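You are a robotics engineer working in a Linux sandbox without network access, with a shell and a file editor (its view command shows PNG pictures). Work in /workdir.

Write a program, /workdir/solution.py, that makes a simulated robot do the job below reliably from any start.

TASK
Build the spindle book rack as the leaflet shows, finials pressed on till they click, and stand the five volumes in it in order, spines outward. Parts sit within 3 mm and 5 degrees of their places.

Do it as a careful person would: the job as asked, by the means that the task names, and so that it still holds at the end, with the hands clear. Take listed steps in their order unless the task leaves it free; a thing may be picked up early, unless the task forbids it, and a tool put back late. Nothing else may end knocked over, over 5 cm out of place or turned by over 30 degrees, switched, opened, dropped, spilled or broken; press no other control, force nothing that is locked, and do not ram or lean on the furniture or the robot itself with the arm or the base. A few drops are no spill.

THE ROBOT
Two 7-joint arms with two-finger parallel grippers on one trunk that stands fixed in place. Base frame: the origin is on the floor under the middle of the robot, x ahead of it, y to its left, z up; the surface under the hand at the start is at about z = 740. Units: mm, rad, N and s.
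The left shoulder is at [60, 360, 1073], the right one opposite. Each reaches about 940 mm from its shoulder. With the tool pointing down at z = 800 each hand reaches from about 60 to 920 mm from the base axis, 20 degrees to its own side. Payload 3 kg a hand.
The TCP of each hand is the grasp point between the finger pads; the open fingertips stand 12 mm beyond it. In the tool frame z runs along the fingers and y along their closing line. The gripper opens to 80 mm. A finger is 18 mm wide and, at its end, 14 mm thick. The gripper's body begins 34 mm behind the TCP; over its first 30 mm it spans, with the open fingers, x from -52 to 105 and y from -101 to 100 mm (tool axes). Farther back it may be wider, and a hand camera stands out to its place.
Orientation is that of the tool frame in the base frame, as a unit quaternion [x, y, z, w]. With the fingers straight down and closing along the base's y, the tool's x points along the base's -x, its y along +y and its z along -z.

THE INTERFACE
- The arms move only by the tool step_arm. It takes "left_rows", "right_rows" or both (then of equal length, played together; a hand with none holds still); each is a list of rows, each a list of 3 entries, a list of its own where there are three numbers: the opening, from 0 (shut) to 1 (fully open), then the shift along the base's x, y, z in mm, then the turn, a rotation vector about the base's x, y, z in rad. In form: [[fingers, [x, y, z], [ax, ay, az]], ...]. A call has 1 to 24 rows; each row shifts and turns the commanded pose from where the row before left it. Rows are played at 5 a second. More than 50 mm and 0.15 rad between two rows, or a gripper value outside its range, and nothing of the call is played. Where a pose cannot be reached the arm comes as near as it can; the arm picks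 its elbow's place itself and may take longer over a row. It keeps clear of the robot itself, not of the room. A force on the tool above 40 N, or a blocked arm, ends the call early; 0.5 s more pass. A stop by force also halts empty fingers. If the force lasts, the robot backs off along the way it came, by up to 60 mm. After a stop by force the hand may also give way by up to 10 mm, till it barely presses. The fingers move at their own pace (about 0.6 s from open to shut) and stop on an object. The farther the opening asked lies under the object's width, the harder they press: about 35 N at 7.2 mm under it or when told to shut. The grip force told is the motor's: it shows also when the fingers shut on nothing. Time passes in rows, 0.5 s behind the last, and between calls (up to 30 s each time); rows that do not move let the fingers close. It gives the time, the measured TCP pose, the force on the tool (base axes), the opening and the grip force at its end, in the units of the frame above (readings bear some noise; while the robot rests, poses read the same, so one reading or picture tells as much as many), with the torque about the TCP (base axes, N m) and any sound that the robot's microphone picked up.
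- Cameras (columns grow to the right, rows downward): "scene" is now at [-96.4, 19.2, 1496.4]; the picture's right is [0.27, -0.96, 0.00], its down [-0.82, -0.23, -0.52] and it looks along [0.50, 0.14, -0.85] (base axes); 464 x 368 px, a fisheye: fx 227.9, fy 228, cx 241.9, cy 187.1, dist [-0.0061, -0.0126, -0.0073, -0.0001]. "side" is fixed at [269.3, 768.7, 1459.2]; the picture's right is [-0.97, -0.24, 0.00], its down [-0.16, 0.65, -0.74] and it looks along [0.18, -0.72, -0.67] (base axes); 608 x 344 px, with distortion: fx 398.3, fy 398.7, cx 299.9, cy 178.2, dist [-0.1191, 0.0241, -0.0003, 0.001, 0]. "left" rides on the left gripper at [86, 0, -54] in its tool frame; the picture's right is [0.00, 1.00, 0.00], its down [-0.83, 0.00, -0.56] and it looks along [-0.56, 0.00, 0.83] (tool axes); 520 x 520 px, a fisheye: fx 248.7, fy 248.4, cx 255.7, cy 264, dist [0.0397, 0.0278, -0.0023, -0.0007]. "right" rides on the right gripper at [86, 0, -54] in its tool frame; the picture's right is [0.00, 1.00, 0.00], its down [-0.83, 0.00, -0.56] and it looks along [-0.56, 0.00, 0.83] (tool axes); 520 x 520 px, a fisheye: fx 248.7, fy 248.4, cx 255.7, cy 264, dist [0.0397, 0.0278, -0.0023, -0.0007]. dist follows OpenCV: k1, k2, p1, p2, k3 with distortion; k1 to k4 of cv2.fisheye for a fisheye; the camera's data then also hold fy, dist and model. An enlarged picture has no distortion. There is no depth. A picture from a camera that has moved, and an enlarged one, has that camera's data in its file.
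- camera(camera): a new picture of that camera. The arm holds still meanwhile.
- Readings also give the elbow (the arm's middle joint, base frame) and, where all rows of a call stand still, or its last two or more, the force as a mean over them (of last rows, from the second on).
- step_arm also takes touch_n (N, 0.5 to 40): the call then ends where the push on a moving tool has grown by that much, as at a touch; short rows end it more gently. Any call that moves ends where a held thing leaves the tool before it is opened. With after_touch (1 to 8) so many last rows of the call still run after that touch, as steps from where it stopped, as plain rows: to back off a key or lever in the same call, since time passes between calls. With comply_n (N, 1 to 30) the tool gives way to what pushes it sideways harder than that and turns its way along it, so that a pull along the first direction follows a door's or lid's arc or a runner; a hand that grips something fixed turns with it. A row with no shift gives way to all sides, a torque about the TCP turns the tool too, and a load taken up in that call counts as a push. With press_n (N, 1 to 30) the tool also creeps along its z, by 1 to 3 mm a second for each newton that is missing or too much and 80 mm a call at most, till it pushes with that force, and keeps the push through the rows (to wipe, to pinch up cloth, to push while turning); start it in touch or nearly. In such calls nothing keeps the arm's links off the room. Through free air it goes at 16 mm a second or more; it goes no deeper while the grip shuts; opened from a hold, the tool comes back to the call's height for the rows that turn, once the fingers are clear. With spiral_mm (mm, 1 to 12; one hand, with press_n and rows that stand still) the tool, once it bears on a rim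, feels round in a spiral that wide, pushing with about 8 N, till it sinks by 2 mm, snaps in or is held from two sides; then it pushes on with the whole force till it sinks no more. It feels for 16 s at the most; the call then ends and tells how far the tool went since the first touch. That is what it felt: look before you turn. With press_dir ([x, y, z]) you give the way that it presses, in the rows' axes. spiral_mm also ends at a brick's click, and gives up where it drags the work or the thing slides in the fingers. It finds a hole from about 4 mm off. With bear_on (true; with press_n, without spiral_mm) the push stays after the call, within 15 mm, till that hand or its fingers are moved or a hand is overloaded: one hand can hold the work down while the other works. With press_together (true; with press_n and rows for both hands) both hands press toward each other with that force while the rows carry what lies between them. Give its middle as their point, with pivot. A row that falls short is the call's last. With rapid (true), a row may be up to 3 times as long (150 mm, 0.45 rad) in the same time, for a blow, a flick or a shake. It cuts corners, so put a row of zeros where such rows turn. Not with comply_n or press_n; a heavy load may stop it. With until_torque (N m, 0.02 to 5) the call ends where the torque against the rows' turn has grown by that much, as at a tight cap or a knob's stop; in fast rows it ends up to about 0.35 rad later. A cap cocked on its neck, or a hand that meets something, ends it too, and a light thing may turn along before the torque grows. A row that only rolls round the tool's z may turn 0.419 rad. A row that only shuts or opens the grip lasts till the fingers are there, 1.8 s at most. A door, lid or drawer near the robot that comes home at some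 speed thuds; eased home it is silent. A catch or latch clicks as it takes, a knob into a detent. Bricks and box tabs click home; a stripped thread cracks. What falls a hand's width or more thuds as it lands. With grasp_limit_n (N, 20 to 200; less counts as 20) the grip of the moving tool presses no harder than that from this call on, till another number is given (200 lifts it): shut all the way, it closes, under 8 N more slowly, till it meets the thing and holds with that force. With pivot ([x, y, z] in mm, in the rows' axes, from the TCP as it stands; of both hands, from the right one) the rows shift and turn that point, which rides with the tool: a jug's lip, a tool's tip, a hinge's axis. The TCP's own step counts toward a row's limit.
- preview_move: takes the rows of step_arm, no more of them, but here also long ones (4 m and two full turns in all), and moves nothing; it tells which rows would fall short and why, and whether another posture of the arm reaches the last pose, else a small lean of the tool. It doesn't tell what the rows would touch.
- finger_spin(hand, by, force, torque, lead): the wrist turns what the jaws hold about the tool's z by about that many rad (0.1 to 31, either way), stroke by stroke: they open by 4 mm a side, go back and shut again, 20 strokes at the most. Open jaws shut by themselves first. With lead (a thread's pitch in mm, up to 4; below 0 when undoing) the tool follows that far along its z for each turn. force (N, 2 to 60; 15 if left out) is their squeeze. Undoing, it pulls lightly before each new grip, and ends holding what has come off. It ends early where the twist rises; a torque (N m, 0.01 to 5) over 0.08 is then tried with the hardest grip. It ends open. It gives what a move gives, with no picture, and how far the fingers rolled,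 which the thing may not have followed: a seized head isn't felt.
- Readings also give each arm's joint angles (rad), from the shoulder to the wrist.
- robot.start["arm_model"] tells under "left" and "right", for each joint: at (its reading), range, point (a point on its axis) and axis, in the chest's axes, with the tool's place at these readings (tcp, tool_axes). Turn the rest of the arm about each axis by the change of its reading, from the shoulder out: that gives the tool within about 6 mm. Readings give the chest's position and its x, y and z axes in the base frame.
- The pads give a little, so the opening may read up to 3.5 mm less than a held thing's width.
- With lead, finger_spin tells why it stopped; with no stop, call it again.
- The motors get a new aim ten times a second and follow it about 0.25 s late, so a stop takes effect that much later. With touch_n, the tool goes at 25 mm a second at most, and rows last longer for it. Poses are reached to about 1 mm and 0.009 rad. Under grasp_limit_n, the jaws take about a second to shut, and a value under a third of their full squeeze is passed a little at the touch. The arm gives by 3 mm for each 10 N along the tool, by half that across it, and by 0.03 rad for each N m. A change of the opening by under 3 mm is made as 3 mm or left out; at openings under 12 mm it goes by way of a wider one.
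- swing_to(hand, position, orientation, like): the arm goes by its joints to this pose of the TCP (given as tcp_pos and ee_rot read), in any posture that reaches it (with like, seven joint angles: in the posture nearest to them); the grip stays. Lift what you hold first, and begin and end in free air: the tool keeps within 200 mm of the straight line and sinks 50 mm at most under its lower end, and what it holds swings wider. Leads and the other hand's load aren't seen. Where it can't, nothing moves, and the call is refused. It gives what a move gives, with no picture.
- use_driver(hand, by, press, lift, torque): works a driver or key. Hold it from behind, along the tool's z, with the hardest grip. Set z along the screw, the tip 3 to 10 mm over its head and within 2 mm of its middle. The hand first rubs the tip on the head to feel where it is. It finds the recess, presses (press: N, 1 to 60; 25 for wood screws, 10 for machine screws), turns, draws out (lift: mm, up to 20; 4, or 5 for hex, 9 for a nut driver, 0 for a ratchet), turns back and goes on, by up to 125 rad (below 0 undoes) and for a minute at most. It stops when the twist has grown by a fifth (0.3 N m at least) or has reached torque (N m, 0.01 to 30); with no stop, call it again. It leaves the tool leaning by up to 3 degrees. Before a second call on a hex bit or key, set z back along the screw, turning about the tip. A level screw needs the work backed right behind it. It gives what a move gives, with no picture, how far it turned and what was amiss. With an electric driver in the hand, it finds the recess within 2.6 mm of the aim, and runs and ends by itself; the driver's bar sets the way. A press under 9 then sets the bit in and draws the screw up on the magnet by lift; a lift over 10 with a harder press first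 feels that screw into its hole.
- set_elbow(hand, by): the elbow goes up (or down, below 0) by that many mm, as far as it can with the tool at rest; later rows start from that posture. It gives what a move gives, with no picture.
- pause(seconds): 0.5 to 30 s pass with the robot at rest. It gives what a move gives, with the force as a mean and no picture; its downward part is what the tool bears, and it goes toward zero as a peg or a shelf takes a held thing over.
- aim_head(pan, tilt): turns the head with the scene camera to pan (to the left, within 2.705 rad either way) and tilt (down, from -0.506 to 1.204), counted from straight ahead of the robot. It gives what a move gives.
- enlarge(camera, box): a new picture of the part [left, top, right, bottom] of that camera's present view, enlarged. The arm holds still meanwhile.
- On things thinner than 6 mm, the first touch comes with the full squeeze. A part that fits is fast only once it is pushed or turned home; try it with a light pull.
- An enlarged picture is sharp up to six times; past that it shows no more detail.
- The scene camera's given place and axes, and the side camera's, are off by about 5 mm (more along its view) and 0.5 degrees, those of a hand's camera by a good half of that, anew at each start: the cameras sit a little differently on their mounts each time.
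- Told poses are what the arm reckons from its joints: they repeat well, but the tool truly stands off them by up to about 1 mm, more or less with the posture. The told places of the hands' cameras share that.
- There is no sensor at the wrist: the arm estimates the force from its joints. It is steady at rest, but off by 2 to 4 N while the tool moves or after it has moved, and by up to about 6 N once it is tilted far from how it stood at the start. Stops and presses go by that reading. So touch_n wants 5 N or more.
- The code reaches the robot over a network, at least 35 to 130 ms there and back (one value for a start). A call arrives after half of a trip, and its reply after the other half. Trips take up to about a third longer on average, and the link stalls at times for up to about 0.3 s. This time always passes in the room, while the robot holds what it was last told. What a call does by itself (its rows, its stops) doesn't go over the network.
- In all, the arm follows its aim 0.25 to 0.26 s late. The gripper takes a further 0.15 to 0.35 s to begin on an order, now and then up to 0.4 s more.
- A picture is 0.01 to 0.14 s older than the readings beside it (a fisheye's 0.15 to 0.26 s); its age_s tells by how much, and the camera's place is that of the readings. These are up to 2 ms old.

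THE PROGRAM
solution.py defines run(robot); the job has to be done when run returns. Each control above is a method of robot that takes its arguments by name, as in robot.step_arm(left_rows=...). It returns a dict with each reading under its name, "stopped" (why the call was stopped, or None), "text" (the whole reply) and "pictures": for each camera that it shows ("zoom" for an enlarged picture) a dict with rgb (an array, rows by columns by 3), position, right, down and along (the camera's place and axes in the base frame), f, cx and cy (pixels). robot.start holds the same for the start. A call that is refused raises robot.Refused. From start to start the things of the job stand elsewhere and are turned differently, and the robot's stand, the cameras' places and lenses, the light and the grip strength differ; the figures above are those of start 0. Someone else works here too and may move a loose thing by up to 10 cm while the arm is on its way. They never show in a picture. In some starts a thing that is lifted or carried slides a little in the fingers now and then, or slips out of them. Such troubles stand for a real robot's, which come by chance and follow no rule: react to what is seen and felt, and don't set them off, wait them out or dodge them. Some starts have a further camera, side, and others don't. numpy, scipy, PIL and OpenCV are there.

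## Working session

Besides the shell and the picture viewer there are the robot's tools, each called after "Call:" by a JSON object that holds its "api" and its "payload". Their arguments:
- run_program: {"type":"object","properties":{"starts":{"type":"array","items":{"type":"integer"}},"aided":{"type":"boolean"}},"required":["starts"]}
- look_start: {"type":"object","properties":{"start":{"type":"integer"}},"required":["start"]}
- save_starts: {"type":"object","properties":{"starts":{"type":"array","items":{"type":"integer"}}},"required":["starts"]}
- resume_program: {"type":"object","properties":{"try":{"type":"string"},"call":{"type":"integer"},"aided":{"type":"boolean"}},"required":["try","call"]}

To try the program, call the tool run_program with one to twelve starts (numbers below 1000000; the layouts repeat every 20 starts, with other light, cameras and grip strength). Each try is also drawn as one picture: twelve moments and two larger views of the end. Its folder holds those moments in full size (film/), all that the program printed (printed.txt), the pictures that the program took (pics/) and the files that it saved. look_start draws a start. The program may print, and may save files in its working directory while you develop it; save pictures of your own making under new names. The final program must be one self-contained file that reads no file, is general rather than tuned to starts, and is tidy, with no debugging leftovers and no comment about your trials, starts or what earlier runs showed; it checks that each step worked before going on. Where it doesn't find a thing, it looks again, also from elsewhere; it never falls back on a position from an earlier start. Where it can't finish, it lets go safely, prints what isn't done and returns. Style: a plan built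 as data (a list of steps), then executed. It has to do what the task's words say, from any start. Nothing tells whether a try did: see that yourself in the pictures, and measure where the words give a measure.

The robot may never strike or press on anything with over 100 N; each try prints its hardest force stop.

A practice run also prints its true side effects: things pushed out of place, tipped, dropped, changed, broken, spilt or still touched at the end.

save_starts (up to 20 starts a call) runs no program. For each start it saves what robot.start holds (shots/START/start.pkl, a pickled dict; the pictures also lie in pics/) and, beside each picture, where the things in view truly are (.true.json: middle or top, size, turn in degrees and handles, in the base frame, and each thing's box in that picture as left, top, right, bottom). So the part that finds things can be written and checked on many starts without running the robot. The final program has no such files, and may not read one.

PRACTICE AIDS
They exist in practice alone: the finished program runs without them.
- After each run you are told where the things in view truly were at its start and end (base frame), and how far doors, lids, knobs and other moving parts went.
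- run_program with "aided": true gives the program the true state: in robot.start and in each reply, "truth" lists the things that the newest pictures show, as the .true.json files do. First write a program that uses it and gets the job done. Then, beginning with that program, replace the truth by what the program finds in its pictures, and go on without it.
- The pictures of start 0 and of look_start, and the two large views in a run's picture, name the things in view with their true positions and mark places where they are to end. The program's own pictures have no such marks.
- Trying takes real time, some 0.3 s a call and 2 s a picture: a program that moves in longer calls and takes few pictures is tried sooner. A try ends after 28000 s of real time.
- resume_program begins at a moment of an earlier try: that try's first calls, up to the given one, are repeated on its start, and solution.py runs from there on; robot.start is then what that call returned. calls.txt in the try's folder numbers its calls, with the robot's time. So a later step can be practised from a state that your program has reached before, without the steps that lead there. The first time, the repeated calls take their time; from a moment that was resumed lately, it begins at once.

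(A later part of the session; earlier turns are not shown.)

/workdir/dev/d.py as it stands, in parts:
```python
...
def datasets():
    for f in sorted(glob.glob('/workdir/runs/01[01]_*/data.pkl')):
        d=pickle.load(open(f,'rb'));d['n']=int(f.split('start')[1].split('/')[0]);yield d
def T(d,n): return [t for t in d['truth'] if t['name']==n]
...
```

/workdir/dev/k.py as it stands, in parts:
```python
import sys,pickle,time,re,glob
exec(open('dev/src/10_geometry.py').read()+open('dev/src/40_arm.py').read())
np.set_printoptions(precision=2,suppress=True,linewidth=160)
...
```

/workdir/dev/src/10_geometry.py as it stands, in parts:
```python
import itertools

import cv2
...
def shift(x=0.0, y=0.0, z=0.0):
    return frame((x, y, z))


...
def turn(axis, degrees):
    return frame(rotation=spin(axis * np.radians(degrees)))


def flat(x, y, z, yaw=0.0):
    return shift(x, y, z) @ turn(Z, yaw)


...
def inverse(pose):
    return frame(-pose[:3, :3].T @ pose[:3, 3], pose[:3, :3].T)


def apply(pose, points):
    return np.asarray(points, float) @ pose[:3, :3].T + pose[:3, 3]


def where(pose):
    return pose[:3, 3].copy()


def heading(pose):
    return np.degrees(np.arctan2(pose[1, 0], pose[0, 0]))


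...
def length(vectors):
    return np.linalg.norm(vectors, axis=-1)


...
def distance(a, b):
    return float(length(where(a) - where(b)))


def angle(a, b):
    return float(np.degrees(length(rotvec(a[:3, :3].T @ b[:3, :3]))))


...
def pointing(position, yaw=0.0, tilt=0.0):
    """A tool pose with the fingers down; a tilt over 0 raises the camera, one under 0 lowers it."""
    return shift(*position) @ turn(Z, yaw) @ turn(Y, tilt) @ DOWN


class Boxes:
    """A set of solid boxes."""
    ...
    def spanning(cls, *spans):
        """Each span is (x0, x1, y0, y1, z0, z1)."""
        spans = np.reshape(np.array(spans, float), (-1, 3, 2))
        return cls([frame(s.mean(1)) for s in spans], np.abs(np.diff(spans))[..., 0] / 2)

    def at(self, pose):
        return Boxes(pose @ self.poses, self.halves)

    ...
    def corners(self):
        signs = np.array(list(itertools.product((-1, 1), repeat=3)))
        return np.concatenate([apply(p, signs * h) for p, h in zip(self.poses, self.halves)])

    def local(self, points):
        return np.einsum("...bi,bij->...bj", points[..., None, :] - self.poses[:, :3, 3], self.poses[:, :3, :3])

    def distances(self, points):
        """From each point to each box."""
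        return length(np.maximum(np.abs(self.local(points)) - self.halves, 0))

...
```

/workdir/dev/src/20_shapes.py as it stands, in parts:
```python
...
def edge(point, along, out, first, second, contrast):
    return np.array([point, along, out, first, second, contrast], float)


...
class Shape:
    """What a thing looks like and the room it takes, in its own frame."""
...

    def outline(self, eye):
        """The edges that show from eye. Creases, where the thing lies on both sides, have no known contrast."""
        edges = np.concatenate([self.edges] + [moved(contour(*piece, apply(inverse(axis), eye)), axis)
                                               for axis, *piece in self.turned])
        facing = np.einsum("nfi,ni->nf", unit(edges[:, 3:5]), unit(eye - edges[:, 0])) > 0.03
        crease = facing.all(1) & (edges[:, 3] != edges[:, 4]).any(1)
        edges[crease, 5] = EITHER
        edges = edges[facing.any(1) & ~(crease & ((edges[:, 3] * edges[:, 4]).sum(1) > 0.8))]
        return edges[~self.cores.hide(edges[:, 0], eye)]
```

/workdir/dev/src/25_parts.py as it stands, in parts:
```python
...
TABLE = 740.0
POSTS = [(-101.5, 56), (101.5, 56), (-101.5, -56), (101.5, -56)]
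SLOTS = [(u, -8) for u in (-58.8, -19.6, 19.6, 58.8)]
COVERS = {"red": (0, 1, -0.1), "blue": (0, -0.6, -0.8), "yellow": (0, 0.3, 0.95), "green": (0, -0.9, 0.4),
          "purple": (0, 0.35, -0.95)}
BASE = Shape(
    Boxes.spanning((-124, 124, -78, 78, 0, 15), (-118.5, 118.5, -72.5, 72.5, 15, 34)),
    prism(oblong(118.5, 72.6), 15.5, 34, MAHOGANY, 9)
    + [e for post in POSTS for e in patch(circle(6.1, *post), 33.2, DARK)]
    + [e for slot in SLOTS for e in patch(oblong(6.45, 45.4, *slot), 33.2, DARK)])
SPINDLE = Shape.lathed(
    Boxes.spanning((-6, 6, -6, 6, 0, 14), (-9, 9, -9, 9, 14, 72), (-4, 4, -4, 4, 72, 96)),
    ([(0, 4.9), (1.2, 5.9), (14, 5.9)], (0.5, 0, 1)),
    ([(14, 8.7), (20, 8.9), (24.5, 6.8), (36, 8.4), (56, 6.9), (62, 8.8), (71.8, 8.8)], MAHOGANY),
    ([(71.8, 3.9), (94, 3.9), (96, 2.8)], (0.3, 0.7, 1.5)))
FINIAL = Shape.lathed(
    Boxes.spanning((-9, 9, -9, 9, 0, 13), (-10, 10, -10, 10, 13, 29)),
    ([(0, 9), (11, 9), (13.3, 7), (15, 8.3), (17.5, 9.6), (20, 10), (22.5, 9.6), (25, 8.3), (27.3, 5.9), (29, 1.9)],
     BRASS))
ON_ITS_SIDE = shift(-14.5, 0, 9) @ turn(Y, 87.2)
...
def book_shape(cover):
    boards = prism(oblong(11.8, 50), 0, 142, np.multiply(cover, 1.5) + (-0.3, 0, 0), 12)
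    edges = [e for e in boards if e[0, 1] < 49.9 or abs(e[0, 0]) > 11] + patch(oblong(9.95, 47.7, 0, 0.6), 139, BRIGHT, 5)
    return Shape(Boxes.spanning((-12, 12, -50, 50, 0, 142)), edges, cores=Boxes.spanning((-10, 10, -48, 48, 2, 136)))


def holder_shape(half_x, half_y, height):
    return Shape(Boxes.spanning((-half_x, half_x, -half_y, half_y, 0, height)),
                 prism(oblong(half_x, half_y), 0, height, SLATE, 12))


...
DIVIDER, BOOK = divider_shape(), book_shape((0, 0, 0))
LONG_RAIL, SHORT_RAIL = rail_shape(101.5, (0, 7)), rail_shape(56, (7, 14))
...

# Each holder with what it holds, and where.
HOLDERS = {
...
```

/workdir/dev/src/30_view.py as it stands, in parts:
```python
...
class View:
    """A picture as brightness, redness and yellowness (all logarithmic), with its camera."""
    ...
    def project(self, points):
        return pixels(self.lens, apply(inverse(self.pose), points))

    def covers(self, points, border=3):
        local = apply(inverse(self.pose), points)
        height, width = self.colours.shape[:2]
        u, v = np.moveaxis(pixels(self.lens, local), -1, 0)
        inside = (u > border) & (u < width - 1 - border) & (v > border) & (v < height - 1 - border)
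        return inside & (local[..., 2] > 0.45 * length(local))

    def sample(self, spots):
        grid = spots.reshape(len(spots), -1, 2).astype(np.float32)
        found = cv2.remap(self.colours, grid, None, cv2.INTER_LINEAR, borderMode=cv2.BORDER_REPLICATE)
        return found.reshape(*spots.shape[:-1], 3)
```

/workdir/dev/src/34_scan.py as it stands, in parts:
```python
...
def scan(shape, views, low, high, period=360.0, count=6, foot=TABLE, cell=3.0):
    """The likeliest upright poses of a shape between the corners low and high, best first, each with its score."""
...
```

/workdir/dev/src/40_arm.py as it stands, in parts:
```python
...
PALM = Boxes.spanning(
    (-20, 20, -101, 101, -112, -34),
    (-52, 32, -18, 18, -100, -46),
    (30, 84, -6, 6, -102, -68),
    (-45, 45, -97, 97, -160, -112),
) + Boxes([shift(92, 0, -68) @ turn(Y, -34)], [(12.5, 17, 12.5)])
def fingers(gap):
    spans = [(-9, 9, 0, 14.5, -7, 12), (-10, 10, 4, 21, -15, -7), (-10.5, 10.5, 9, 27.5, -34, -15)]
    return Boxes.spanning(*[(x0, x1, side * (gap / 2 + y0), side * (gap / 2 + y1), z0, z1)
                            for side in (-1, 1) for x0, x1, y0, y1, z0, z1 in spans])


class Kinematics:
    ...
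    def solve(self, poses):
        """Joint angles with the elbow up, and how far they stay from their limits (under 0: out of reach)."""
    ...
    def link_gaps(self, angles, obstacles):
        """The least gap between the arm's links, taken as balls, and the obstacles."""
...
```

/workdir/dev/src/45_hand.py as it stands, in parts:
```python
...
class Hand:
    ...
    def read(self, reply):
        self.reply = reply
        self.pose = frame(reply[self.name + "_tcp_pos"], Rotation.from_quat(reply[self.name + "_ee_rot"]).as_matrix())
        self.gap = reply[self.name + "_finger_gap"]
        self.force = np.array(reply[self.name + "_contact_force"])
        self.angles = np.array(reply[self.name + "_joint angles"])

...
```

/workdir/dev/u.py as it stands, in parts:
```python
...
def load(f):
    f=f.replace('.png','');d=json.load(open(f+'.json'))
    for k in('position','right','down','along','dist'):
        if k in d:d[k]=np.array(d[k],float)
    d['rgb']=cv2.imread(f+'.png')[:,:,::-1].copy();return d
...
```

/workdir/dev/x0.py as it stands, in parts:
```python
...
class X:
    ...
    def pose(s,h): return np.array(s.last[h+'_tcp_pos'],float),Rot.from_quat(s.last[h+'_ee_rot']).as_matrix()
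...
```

View /workdir/tmp/a.png

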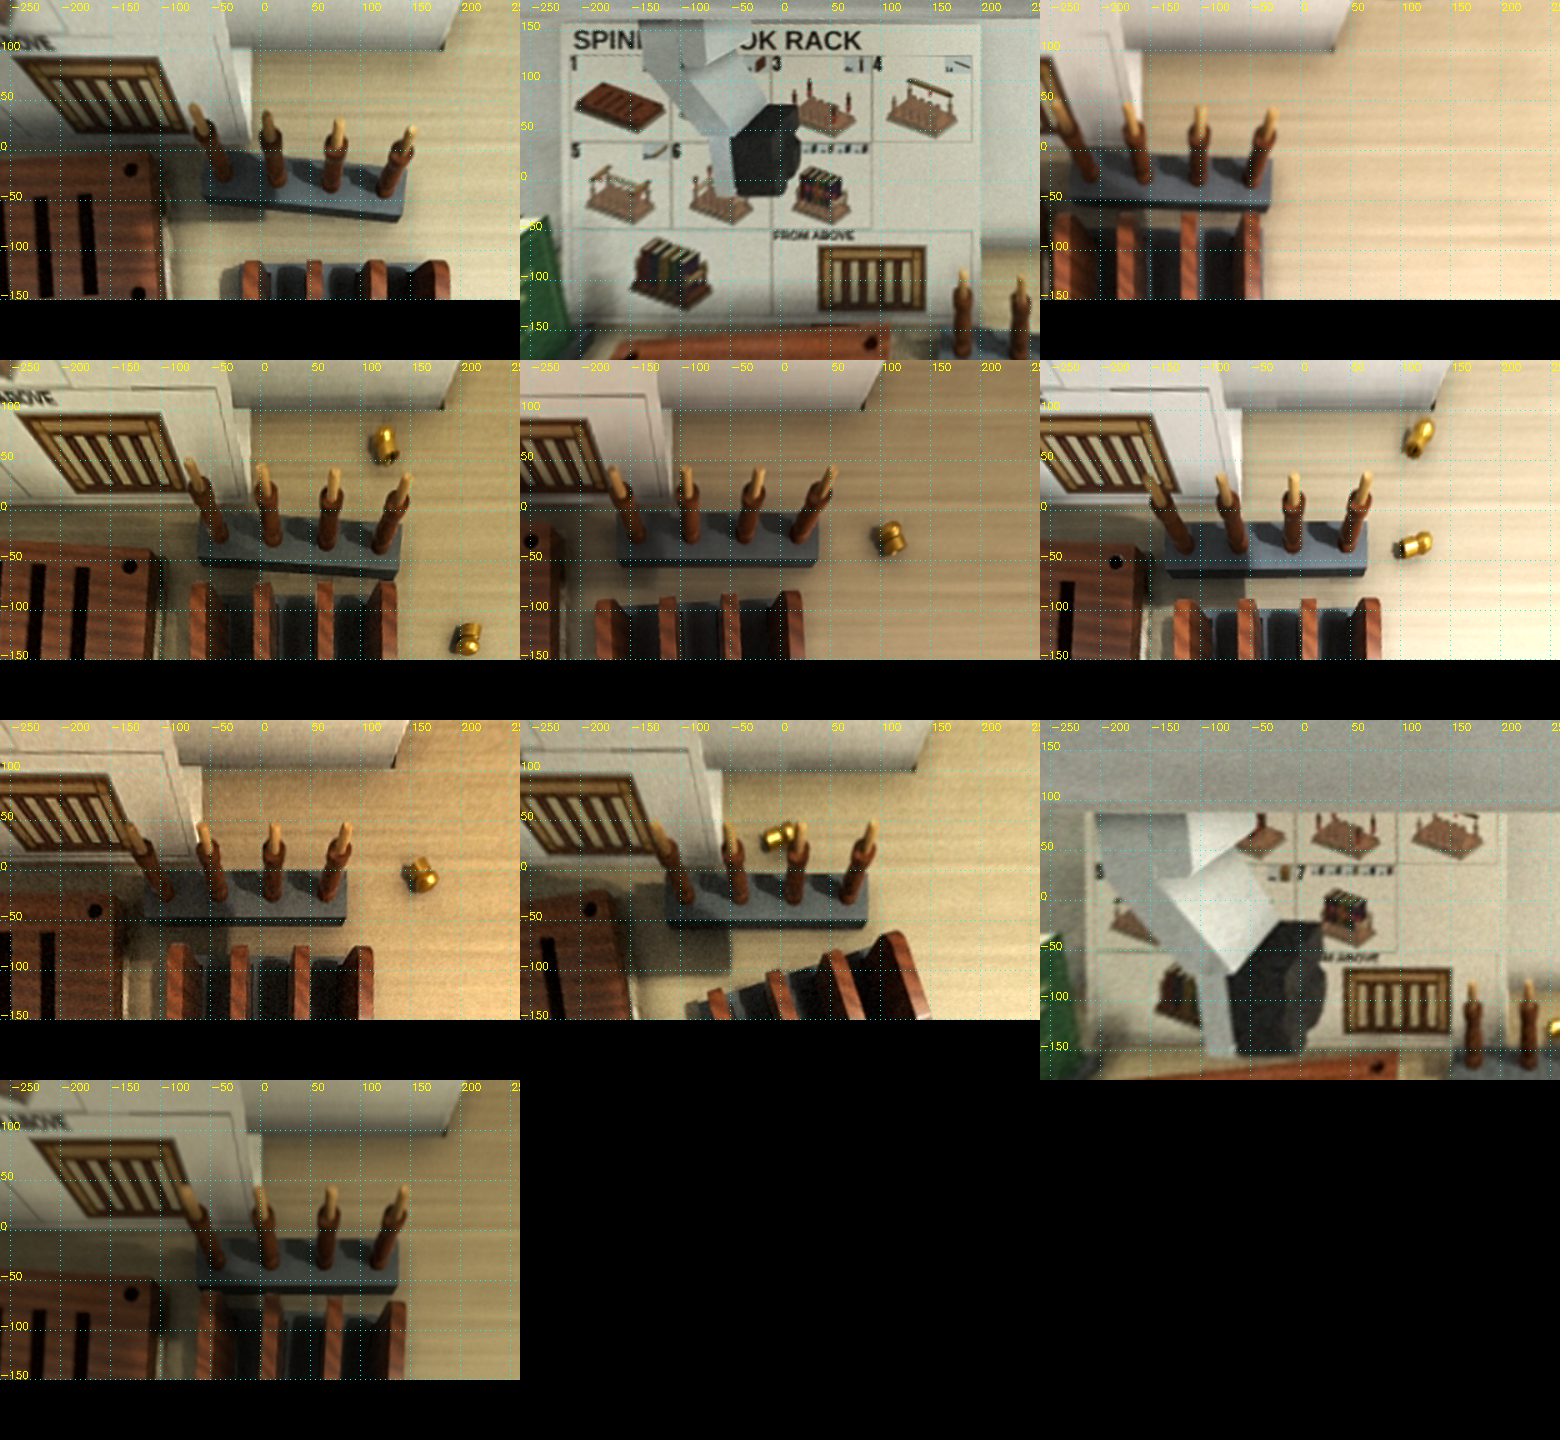

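```bash
cd /workdir
python3 - <<'E'
s=open('dev/src/10_geometry.py').read()
s=s.replace("import itertools\n","import copy\nimport itertools\nfrom dataclasses import dataclass\n")
s=s.replace('''    def local(self, points):''','''    def lowest(self, poses):
        """For each pose of this set, the height of its lowest corner."""
        return (poses[..., 2, :3] @ self.corners().T).min(-1) + poses[..., 2, 3]

    def local(self, points):''')
s=s.replace('''        return np.concatenate([apply(p, signs * h) for p, h in zip(self.poses, self.halves)])
''','''        return ((signs * self.halves[:, None]) @ self.poses[:, :3, :3].swapaxes(1, 2)
                + self.poses[:, None, :3, 3]).reshape(-1, 3)
''')
open('dev/src/10_geometry.py','w').write(s)
s=open('dev/src/20_shapes.py').read()
s=s.replace('''    def outline(self, eye):''','''    @staticmethod
    def joined(shapes):
        """Several shapes as one, without the edges where they touch."""
        whole = Shape(Boxes())
        for shape in shapes:
            others = sum((other.boxes for other in shapes if other is not shape), Boxes())
            free = others.distances(shape.edges[:, 0]).min(1, initial=9) > 1.2
            whole += Shape(shape.boxes, shape.edges[free], shape.turned, shape.cores)
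        return whole

    def outline(self, eye):''')
open('dev/src/20_shapes.py','w').write(s)
s=open('dev/src/25_parts.py').read()
s=s[:s.index('# Each holder with')]
s+='''# The leaflet's frame lies in the middle of its foot, with x to the back. It leans, and stands before a wall.
LEAN = turn(Y, 11)
LEAFLET = Boxes.spanning((0, 100, -215, 215, 0, 312)).at(LEAN) + Boxes.spanning((10, 110, -215, 215, 0, 60))
WALL = Shape(Boxes.spanning((0, 600, -1500, 1500, 0, 1500)),
             [edge((0, y, 0), Y, -X, Z, Z, (0, -1, -2)) for y in np.linspace(-370, -250, 25)])


@dataclass(eq=False)
class Grip:
    """A way to hold a part: the tool's pose in the part's frame, and how much worse than the best way it is."""
    pose: np.ndarray
    cost: float = 0.0


@dataclass(eq=False)
class Kind:
    """What is known of one kind of part. Heights count from its seat in the rack."""
    shape: Shape
    width: float  # between the jaws
    period: float  # the turn about z after which it looks the same
    grips: list
    mouth: float  # the height at which it begins to enter
    releases: tuple  # heights at which it may be let go
    rest: np.ndarray = None  # its pose on the table, if it can be set down there

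    def turns(self):
        return np.array([turn(Z, yaw) for yaw in np.arange(0, 360, self.period)])


def top_grips(height, yaws, tilts, offsets=(0,)):
    """Grips from above; a tilted hand holds higher, as one corner of its fingers reaches lower."""
    return [Grip(pointing((offset, 0, height + abs(tilt) / 15), yaw, tilt), abs(tilt) / 10 + abs(offset) / 25)
            for yaw in yaws for tilt in tilts for offset in offsets]


def finial_grips():
    """Grips on the ball of a lying finial. The slanting ones can stand it up, the others only move it."""
    ways = [(0, 48, 16.5, 0), (180, -31, 16.5, 0.5), (0, 40, 16.7, 1), (180, -25, 16.5, 1.5)]
    ways += [(yaw + skew, tilt, 14.5 + abs(tilt) / 12, 2 + abs(skew) / 10 + abs(tilt) / 15)
             for yaw in (0, 180) for skew in (0, -20, 20, -40, 40) for tilt in (0, -22, 22)]
    return [Grip(inverse(ON_ITS_SIDE) @ pointing((5.5, 0, height), yaw, tilt), cost) for yaw, tilt, height, cost in ways]


TILTS = (0, -15, -30, 15)
KINDS = {
    "divider": Kind(DIVIDER, 12, 180, top_grips(70, [90], TILTS), 16, (1, 5), np.eye(4)),
    "spindle": Kind(SPINDLE, 8, 15, top_grips(92, [0], TILTS) + top_grips(96, [0], TILTS), 14, (1, 4, 7)),
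    "long rail": Kind(LONG_RAIL, 18, 180, top_grips(14.5, [0], (0, -15, 15), (0, -30, 30)), 24, (1, 6, 12), np.eye(4)),
    "short rail": Kind(SHORT_RAIL, 18, 180, top_grips(14.5, [0], (0, -15, 15), (0, -20, 20)), 17, (1, 6, 11), np.eye(4)),
    "finial": Kind(FINIAL, 20, 15, finial_grips(), 10, (0,), ON_ITS_SIDE),
    **{colour + " volume": Kind(book_shape(cover), 24, 360, top_grips(140, [90, -90], TILTS), 60, (1, 17, 22), np.eye(4))
       for colour, cover in COVERS.items()},
}

# Each holder with what it holds, and where.
HOLDERS = {
    "divider": (holder_shape(94.7, 55.7, 13.5), DIVIDER, [shift(x, 0, 6) for x in (-72, -24, 24, 72)]),
    "spindle": (holder_shape(95, 21.7, 17.5), SPINDLE, [shift(x, 0, 8) for x in (-75, -25, 25, 75)]),
    "volume": (holder_shape(87.8, 126.9, 15), BOOK,
               [shift(x, y, 6) for x, y in ((-66, 68), (0, 68), (66, 68), (-33, -68), (33, -68))]),
}


@dataclass(eq=False)
class Seat:
    """A place in the rack, in the base's frame, and the kind of part that belongs there."""
    name: str
    part: str
    pose: np.ndarray


CORNERS = ["back left", "back right", "front left", "front right"]
DIVIDER_SEATS = [Seat(f"divider {k + 1}", "divider", shift(*slot, 18)) for k, slot in enumerate(SLOTS)]
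SPINDLE_SEATS = [Seat(f"{corner} spindle", "spindle", shift(*post, 20)) for corner, post in zip(CORNERS, POSTS)]
RAIL_SEATS = [Seat("back rail", "long rail", shift(0, 56, 92)),
              Seat("left rail", "short rail", flat(-101.5, 0, 92, 90)),
              Seat("right rail", "short rail", flat(101.5, 0, 92, 90))]
FINIAL_SEATS = [Seat(f"{corner} finial", "finial", shift(*post, 106)) for corner, post in zip(CORNERS, POSTS)]
VOLUME_SEATS = [Seat(f"volume {k + 1}", colour + " volume", shift(39.2 * (k - 2), -8, 34))
                for k, colour in enumerate(COVERS)]
SEATS = DIVIDER_SEATS + SPINDLE_SEATS + RAIL_SEATS + FINIAL_SEATS + VOLUME_SEATS


'''
open('dev/src/25_parts.py','w').write(s)
E
cat > dev/src/50_world.py <<'E'
# ---------------------------------------------------------------- what is known of the table

@dataclass(eq=False)
class Thing:
    """A part, where it was last seen, and its seat once it is in the rack."""
    part: str
    pose: np.ndarray
    seat: Seat = None

    @property
    def kind(self):
        return KINDS[self.part]


class World:
    def __init__(self):
        self.rack = None
        self.things = []
        self.holders = Shape(Boxes())
        self.backdrop = Boxes()
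        self.spots = np.zeros((0, 2))

    def seated(self, seat):
        return next((thing for thing in self.things if thing.seat is seat), None)

    def loose(self, part=None):
        return [thing for thing in self.things if not thing.seat and part in (None, thing.part)]

    def move_rack(self, pose):
        self.rack = pose
        for thing in self.things:
            if thing.seat:
                thing.pose = pose @ thing.seat.pose

    def rack_shape(self):
        return Shape.joined([BASE] + [thing.kind.shape.at(thing.seat.pose) for thing in self.things if thing.seat])

    def solids(self, which, but, rack):
        """The boxes or the cores of all that stands on the table, but for one thing."""
        solids = [getattr(thing.kind.shape, which).at(thing.pose) for thing in self.things
                  if thing is not but and (rack or not thing.seat)]
        if rack and self.rack is not None:
            solids.append(getattr(BASE, which).at(self.rack))
        return sum(solids, getattr(self.holders, which))

    def obstacles(self, but=None, rack=True):
        return self.solids("boxes", but, rack) + self.backdrop

    def screens(self, but=None, rack=True):
        return self.solids("cores", but, rack)

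    def before(self, seat, rack=None, spare=None):
        """The world as it will be when this seat's turn comes, with the rack at that pose and one thing spared."""
        world = copy.copy(self)
        world.things = [thing if thing is spare else copy.copy(thing) for thing in self.things]
        for earlier in SEATS[:SEATS.index(seat)]:
            free = [thing for thing in world.loose(earlier.part) if thing is not spare]
            if free and not world.seated(earlier):
                free[0].seat = earlier
        world.move_rack(self.rack if rack is None else rack)
        return world


E
cat > dev/src/55_plan.py <<'E'
# ---------------------------------------------------------------- planning

TAKE_PLAY, LEAVE_PLAY = 14.0, 6.0  # how much wider than the part the jaws stand to take it and to leave it
LOOK_RISE = 40.0
CLEAR_HEIGHTS = (TABLE + 155, TABLE + 200)  # over the rack, and over the books in it


@dataclass
class Way:
    """One way to take a part or to leave it, with the tool's pose for that."""
    cost: float
    hand: Hand = None
    grip: Grip = None
    tool: np.ndarray = None
    target: np.ndarray = None
    release: float = 0.0


NO_WAY = Way(np.inf)


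def cheapest(ways):
    return min(ways, key=lambda way: way.cost, default=NO_WAY)


def rate(hand, tools, opening, obstacles, rise=LOOK_RISE):
    """How awkward each of these tool poses is when it is reached from straight above; infinite if it cannot be."""
    shape, tools = tools.shape[:-2], tools.reshape(-1, 4, 4)
    body = PALM + fingers(opening)
    costs = np.where(body.lowest(tools) > TABLE + 1.2, 0.0, np.inf)
    for lift in (0, 20, 50, 90):
        open_ = np.isfinite(costs)
        gaps = body.gaps(shift(z=lift) @ tools[open_], obstacles, 12.0)
        costs[open_] = np.maximum(costs[open_], np.where(gaps > 2, (12 - gaps) ** 2 / 20, np.inf))
    for lift in (0, rise):
        open_ = np.isfinite(costs)
        if open_.any():
            angles, spare = hand.kinematics.solve(shift(z=lift) @ tools[open_])
            strain = 20 * np.maximum(0.55 - spare, 0) ** 2 + 0.1 * (angles[:, 4] ** 2 + angles[:, 6] ** 2)
            costs[open_] += np.where((spare > 0.1) & (hand.kinematics.link_gaps(angles, obstacles) > 8), strain, np.inf)
    return (costs + length(tools[:, :2, 3] - hand.kinematics.shoulder[:2]) / 400).reshape(shape)


def ways_to_take(world, hand, thing, poses=None, grips=None):
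    """For each grip, the best way to take the thing where it is; or, for each of other poses, those ways."""
    kind, grips = thing.kind, grips or thing.kind.grips
    places = np.array([thing.pose] if poses is None else poses)
    turns = kind.turns() if places[0, 2, 2] > 0.7 else np.eye(4)[None]
    tools = places[:, None, None] @ turns @ np.array([grip.pose for grip in grips])[:, None]
    costs = rate(hand, tools, kind.width + TAKE_PLAY, world.obstacles(thing))
    ways = [[Way(cost.min() + grip.cost, hand, grip, tool[cost.argmin()], place)
             for grip, cost, tool in zip(grips, some_costs, some_tools)]
            for place, some_costs, some_tools in zip(places, costs, tools)]
    return ways[0] if poses is None else ways


def ways_to_seat(world, hand, seat, thing=None, grips=None):
    """For each grip, the best way to let a part down into its seat."""
    kind, grips = KINDS[seat.part], grips or KINDS[seat.part].grips
    targets = world.rack @ seat.pose @ kind.turns()
    lifts = np.array([shift(z=release) for release in kind.releases])
    tools = lifts[:, None] @ targets @ np.array([grip.pose for grip in grips])[:, None, None]
    costs = rate(hand, tools, kind.width + LEAVE_PLAY, world.obstacles(thing), kind.mouth + LOOK_RISE)
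    costs += 0.15 * np.array(kind.releases)[:, None]
    best = [np.unravel_index(cost.argmin(), cost.shape) for cost in costs]
    return [Way(cost[i, j], hand, grip, tool[i, j], targets[j], kind.releases[i])
            for grip, cost, tool, (i, j) in zip(grips, costs, tools, best)]


def direct_way(world, hands, thing, seat):
    """The best way to take the thing such that the same grip also seats it."""
    ways = []
    for hand in hands:
        takes = [way for way in ways_to_take(world, hand, thing) if way.cost < np.inf]
        if takes:
            for take, leave in zip(takes, ways_to_seat(world, hand, seat, thing, [way.grip for way in takes])):
                take.cost += leave.cost
                ways.append(take)
    return cheapest(ways)


def detour(world, later, hands, thing, seat):
    """How to take the thing now and where to leave it, so that in the later world it can be taken and seated."""
    kind = thing.kind
    takes, seatings = [], []
    for hand in hands:
        takes += sorted(ways_to_take(world, hand, thing), key=lambda way: way.cost)[:2]
        seatings += sorted(ways_to_seat(later, hand, seat, thing), key=lambda way: way.cost)[:2]
    takes, seatings = ([way for way in ways if way.cost < np.inf] for ways in (takes, seatings))
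    if not (takes and seatings) or kind.rest is None:
        return NO_WAY, NO_WAY
    yaws = np.arange(0, max(kind.period, 180) if kind.rest[2, 2] > 0.7 else 360, 30)
    spots = world.spots[np.argsort(length(world.spots - where(later.rack)[:2] + (220, 0)))]
    poses = np.array([flat(*spot, TABLE, yaw) @ kind.rest for spot in spots for yaw in yaws])
    poses = poses[kind.shape.boxes.gaps(poses, world.obstacles(thing) + later.obstacles(thing)) > 38]
    ends = (poses[:, None] @ np.array([shift(x) for x in kind.shape.boxes.corners()[[-8, -1], 0]]))[..., :2, 3]
    poses = poses[length(ends[:, :, None] - world.spots).min(-1).max(-1) < 30]
    for first in range(0, len(poses), 120):
        some = poses[first:first + 120]
        onward = np.min([[ways[0].cost + way.cost for ways in ways_to_take(later, way.hand, thing, some, [way.grip])]
                         for way in seatings], 0)
        pairs = [(take.cost + leave.cost + cost, take, leave) for take in takes
                 for (leave,), cost in zip(ways_to_take(world, take.hand, thing, some, [take.grip]), onward)]
        cost, take, leave = min(pairs, key=lambda pair: pair[0])
        if cost < np.inf:
            return take, leave
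    return NO_WAY, NO_WAY


def route(hand, goal, obstacles, body, front):
    """Legs of poses from where the hand is to goal: up, across and down; the hand turns well short of x = front."""
    between = hand.kinematics.between

    def raised(pose, height):
        return shift(z=max(0.0, height - body.lowest(pose))) @ pose

    def drawn_back(pose, back):
        return shift(min(0.0, front - back - pose[0, 3])) @ pose

    def free(legs, margins):
        poses = np.array([pose for leg in legs for pose in leg])
        if any((body.gaps(np.array(leg), obstacles) < margin).any() for leg, margin in zip(legs, margins)):
            return False
        angles, spare = hand.kinematics.solve(poses)
        return spare.min() > 0.02 and hand.kinematics.link_gaps(angles, obstacles).min() > 0

    start = hand.aim
    tight = min(10.0, body.gaps(np.array([start, goal]), obstacles).min() - 1)
    legs = [between(start, goal, 15)]
    if distance(start, goal) < 70 and angle(start, goal) < 25 and free(legs, [tight]):
        return legs
    for margin, back, height in itertools.product((20, 6), (-1000, 130, 200, 270), CLEAR_HEIGHTS):
        over = [raised(start, height), raised(goal, height)]
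        stops = [over[0], drawn_back(over[0], back), drawn_back(over[1], back), over[1]]
        across = [raised(pose, height) for a, b in zip(stops, stops[1:]) for pose in between(a, b, 35)]
        legs = [between(start, over[0], 25), across, between(over[1], goal, 20)]
        if free(legs, [min(tight, 0), min(margin, body.gaps(np.array(over), obstacles).min() - 1), min(tight, 0)]):
            return legs
    return None


E
cat > tmp/worlds.py <<'E'
# approximate worlds for all 20 layouts from the saved starts (truth + finials by scan)
import sys,time,json;sys.path.insert(0,'/workdir/dev')
from d import *
out={};ims=[]
for n in range(20):
    st=pickle.load(open(f'shots/{n}/start.pkl','rb'));tr={}
    for f in glob.glob(f'shots/{n}/pics/*.true.json'):
        j=json.load(open(f));j=j['things'] if isinstance(j,dict) else j
        for t in j:
            tr[t['name'],tuple(t['centre'])]=t
    vs=[View(st['pictures'][k]) for k in('left','right','scene')]
    F=scan(FINIAL.at(ON_ITS_SIDE),vs,np.array([240,-520]),np.array([900,400]),360,12)
    ok=[]
    for P,sc in F:
        col=np.max([v.sample(v.project(apply(P,[(0,0,12),(6,0,12),(-8,0,12)]))[None])[0,:,2].mean()-np.median(v.colours[...,2]) for v in vs if v.covers(where(P))] or [0])
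        if all(distance(P,Q)>28 for Q,_ in ok):ok.append((P,sc+.3*min(col,.8)))
    ok=sorted(ok,key=lambda x:-x[1])[:4]
    out[n]=dict(truth=list(tr.values()),fin=[P for P,_ in ok],start={k:v for k,v in st.items() if k!='text'})
    print(n,len(tr),[(P[:2,3].round().tolist(),round(heading(P)),round(s,2)) for P,s in ok])
pickle.dump(out,open('tmp/worlds.pkl','wb'))
E
python3 tmp/worlds.py
```

```text
0 16 [([644.0, -218.0], -127, 0.91), ([503.0, 370.0], -107, 0.7), ([359.0, -8.0], -107, np.float32(0.68)), ([491.0, -221.0], -166, np.float32(0.66))]
1 16 [([443.0, -368.0], 0, 1.0), ([497.0, -407.0], 175, np.float32(0.96)), ([368.0, -143.0], -88, 0.95), ([686.0, -323.0], -166, 0.87)]
2 16 [([497.0, -242.0], -68, 0.91), ([608.0, 67.0], -49, 0.75), ([794.0, -305.0], -166, np.float32(0.75)), ([566.0, -56.0], -107, 0.74)]
3 16 [([434.0, -119.0], 0, 0.96), ([740.0, -311.0], 156, 0.91), ([641.0, -308.0], 117, np.float32(0.86)), ([572.0, 331.0], 97, 0.72)]
4 16 [([344.0, -230.0], -49, 0.94), ([311.0, -170.0], -49, np.float32(0.91)), ([323.0, -80.0], -88, 0.89), ([377.0, -410.0], -30, np.float32(0.83))]
5 16 [([548.0, -275.0], 136, np.float32(0.76)), ([554.0, -332.0], 117, np.float32(0.74)), ([536.0, -374.0], -30, 0.73), ([815.0, -347.0], 156, 0.59)]
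6 16 [([404.0, -191.0], -88, np.float32(0.98)), ([446.0, -284.0], 0, np.float32(0.95)), ([362.0, -170.0], 0, 0.94), ([359.0, -239.0], 58, np.float32(0.84))]
7 16 [([389.0, -131.0], 175, 0.83), ([284.0, 208.0], 97, 0.71), ([521.0, 331.0], 97, 0.67), ([506.0, -245.0], 0, np.float32(0.64))]
8 16 [([509.0, -137.0], 78, 0.93), ([500.0, -68.0], -30, 0.85), ([668.0, -431.0], 175, 0.81), ([593.0, -419.0], -146, 0.8)]
9 16 [([476.0, -269.0], 19, np.float32(0.92)), ([419.0, -212.0], -88, np.float32(0.92)), ([410.0, -149.0], -68, np.float32(0.9)), ([401.0, 16.0], -10, 0.87)]
10 16 [([506.0, -278.0], -107, np.float32(0.91)), ([557.0, -191.0], 136, 0.91), ([488.0, -119.0], -68, np.float32(0.87)), ([728.0, -374.0], -166, 0.83)]
11 16 [([611.0, -386.0], 136, np.float32(0.92)), ([602.0, -236.0], 136, np.float32(0.9)), ([557.0, 67.0], 58, 0.88), ([725.0, -407.0], -166, 0.83)]
12 16 [([443.0, -287.0], 136, np.float32(0.84)), ([452.0, -107.0], 39, np.float32(0.81)), ([521.0, -380.0], 58, np.float32(0.75)), ([665.0, 340.0], 175, 0.69)]
13 16 [([380.0, -209.0], 117, np.float32(0.89)), ([401.0, -116.0], -88, np.float32(0.88)), ([419.0, -308.0], -146, np.float32(0.85)), ([584.0, -314.0], 78, np.float32(0.84))]
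14 16 [([428.0, 49.0], 19, np.float32(0.96)), ([374.0, -26.0], 78, 0.91), ([506.0, -362.0], 19, np.float32(0.88)), ([563.0, 343.0], 19, 0.72)]
15 16 [([584.0, -125.0], -166, 0.93), ([578.0, 97.0], -146, 0.9), ([578.0, -71.0], 175, 0.89), ([518.0, -29.0], -166, 0.88)]
16 16 [([563.0, -320.0], -88, np.float32(0.99)), ([548.0, -419.0], 39, 0.99), ([476.0, 70.0], 58, np.float32(0.86)), ([719.0, 211.0], -88, 0.68)]
17 16 [([446.0, -239.0], -68, 0.92), ([449.0, 22.0], 39, 0.87), ([770.0, -242.0], 136, 0.7), ([677.0, 313.0], 175, 0.67)]
18 16 [([443.0, -245.0], -10, 0.92), ([443.0, -185.0], 0, np.float32(0.9)), ([416.0, -74.0], -88, 0.88), ([593.0, -410.0], 156, np.float32(0.84))]
19 16 [([287.0, 124.0], 0, np.float32(0.92)), ([284.0, 25.0], 39, np.float32(0.89)), ([329.0, -62.0], 58, 0.8), ([587.0, 262.0], 97, 0.69)]
```

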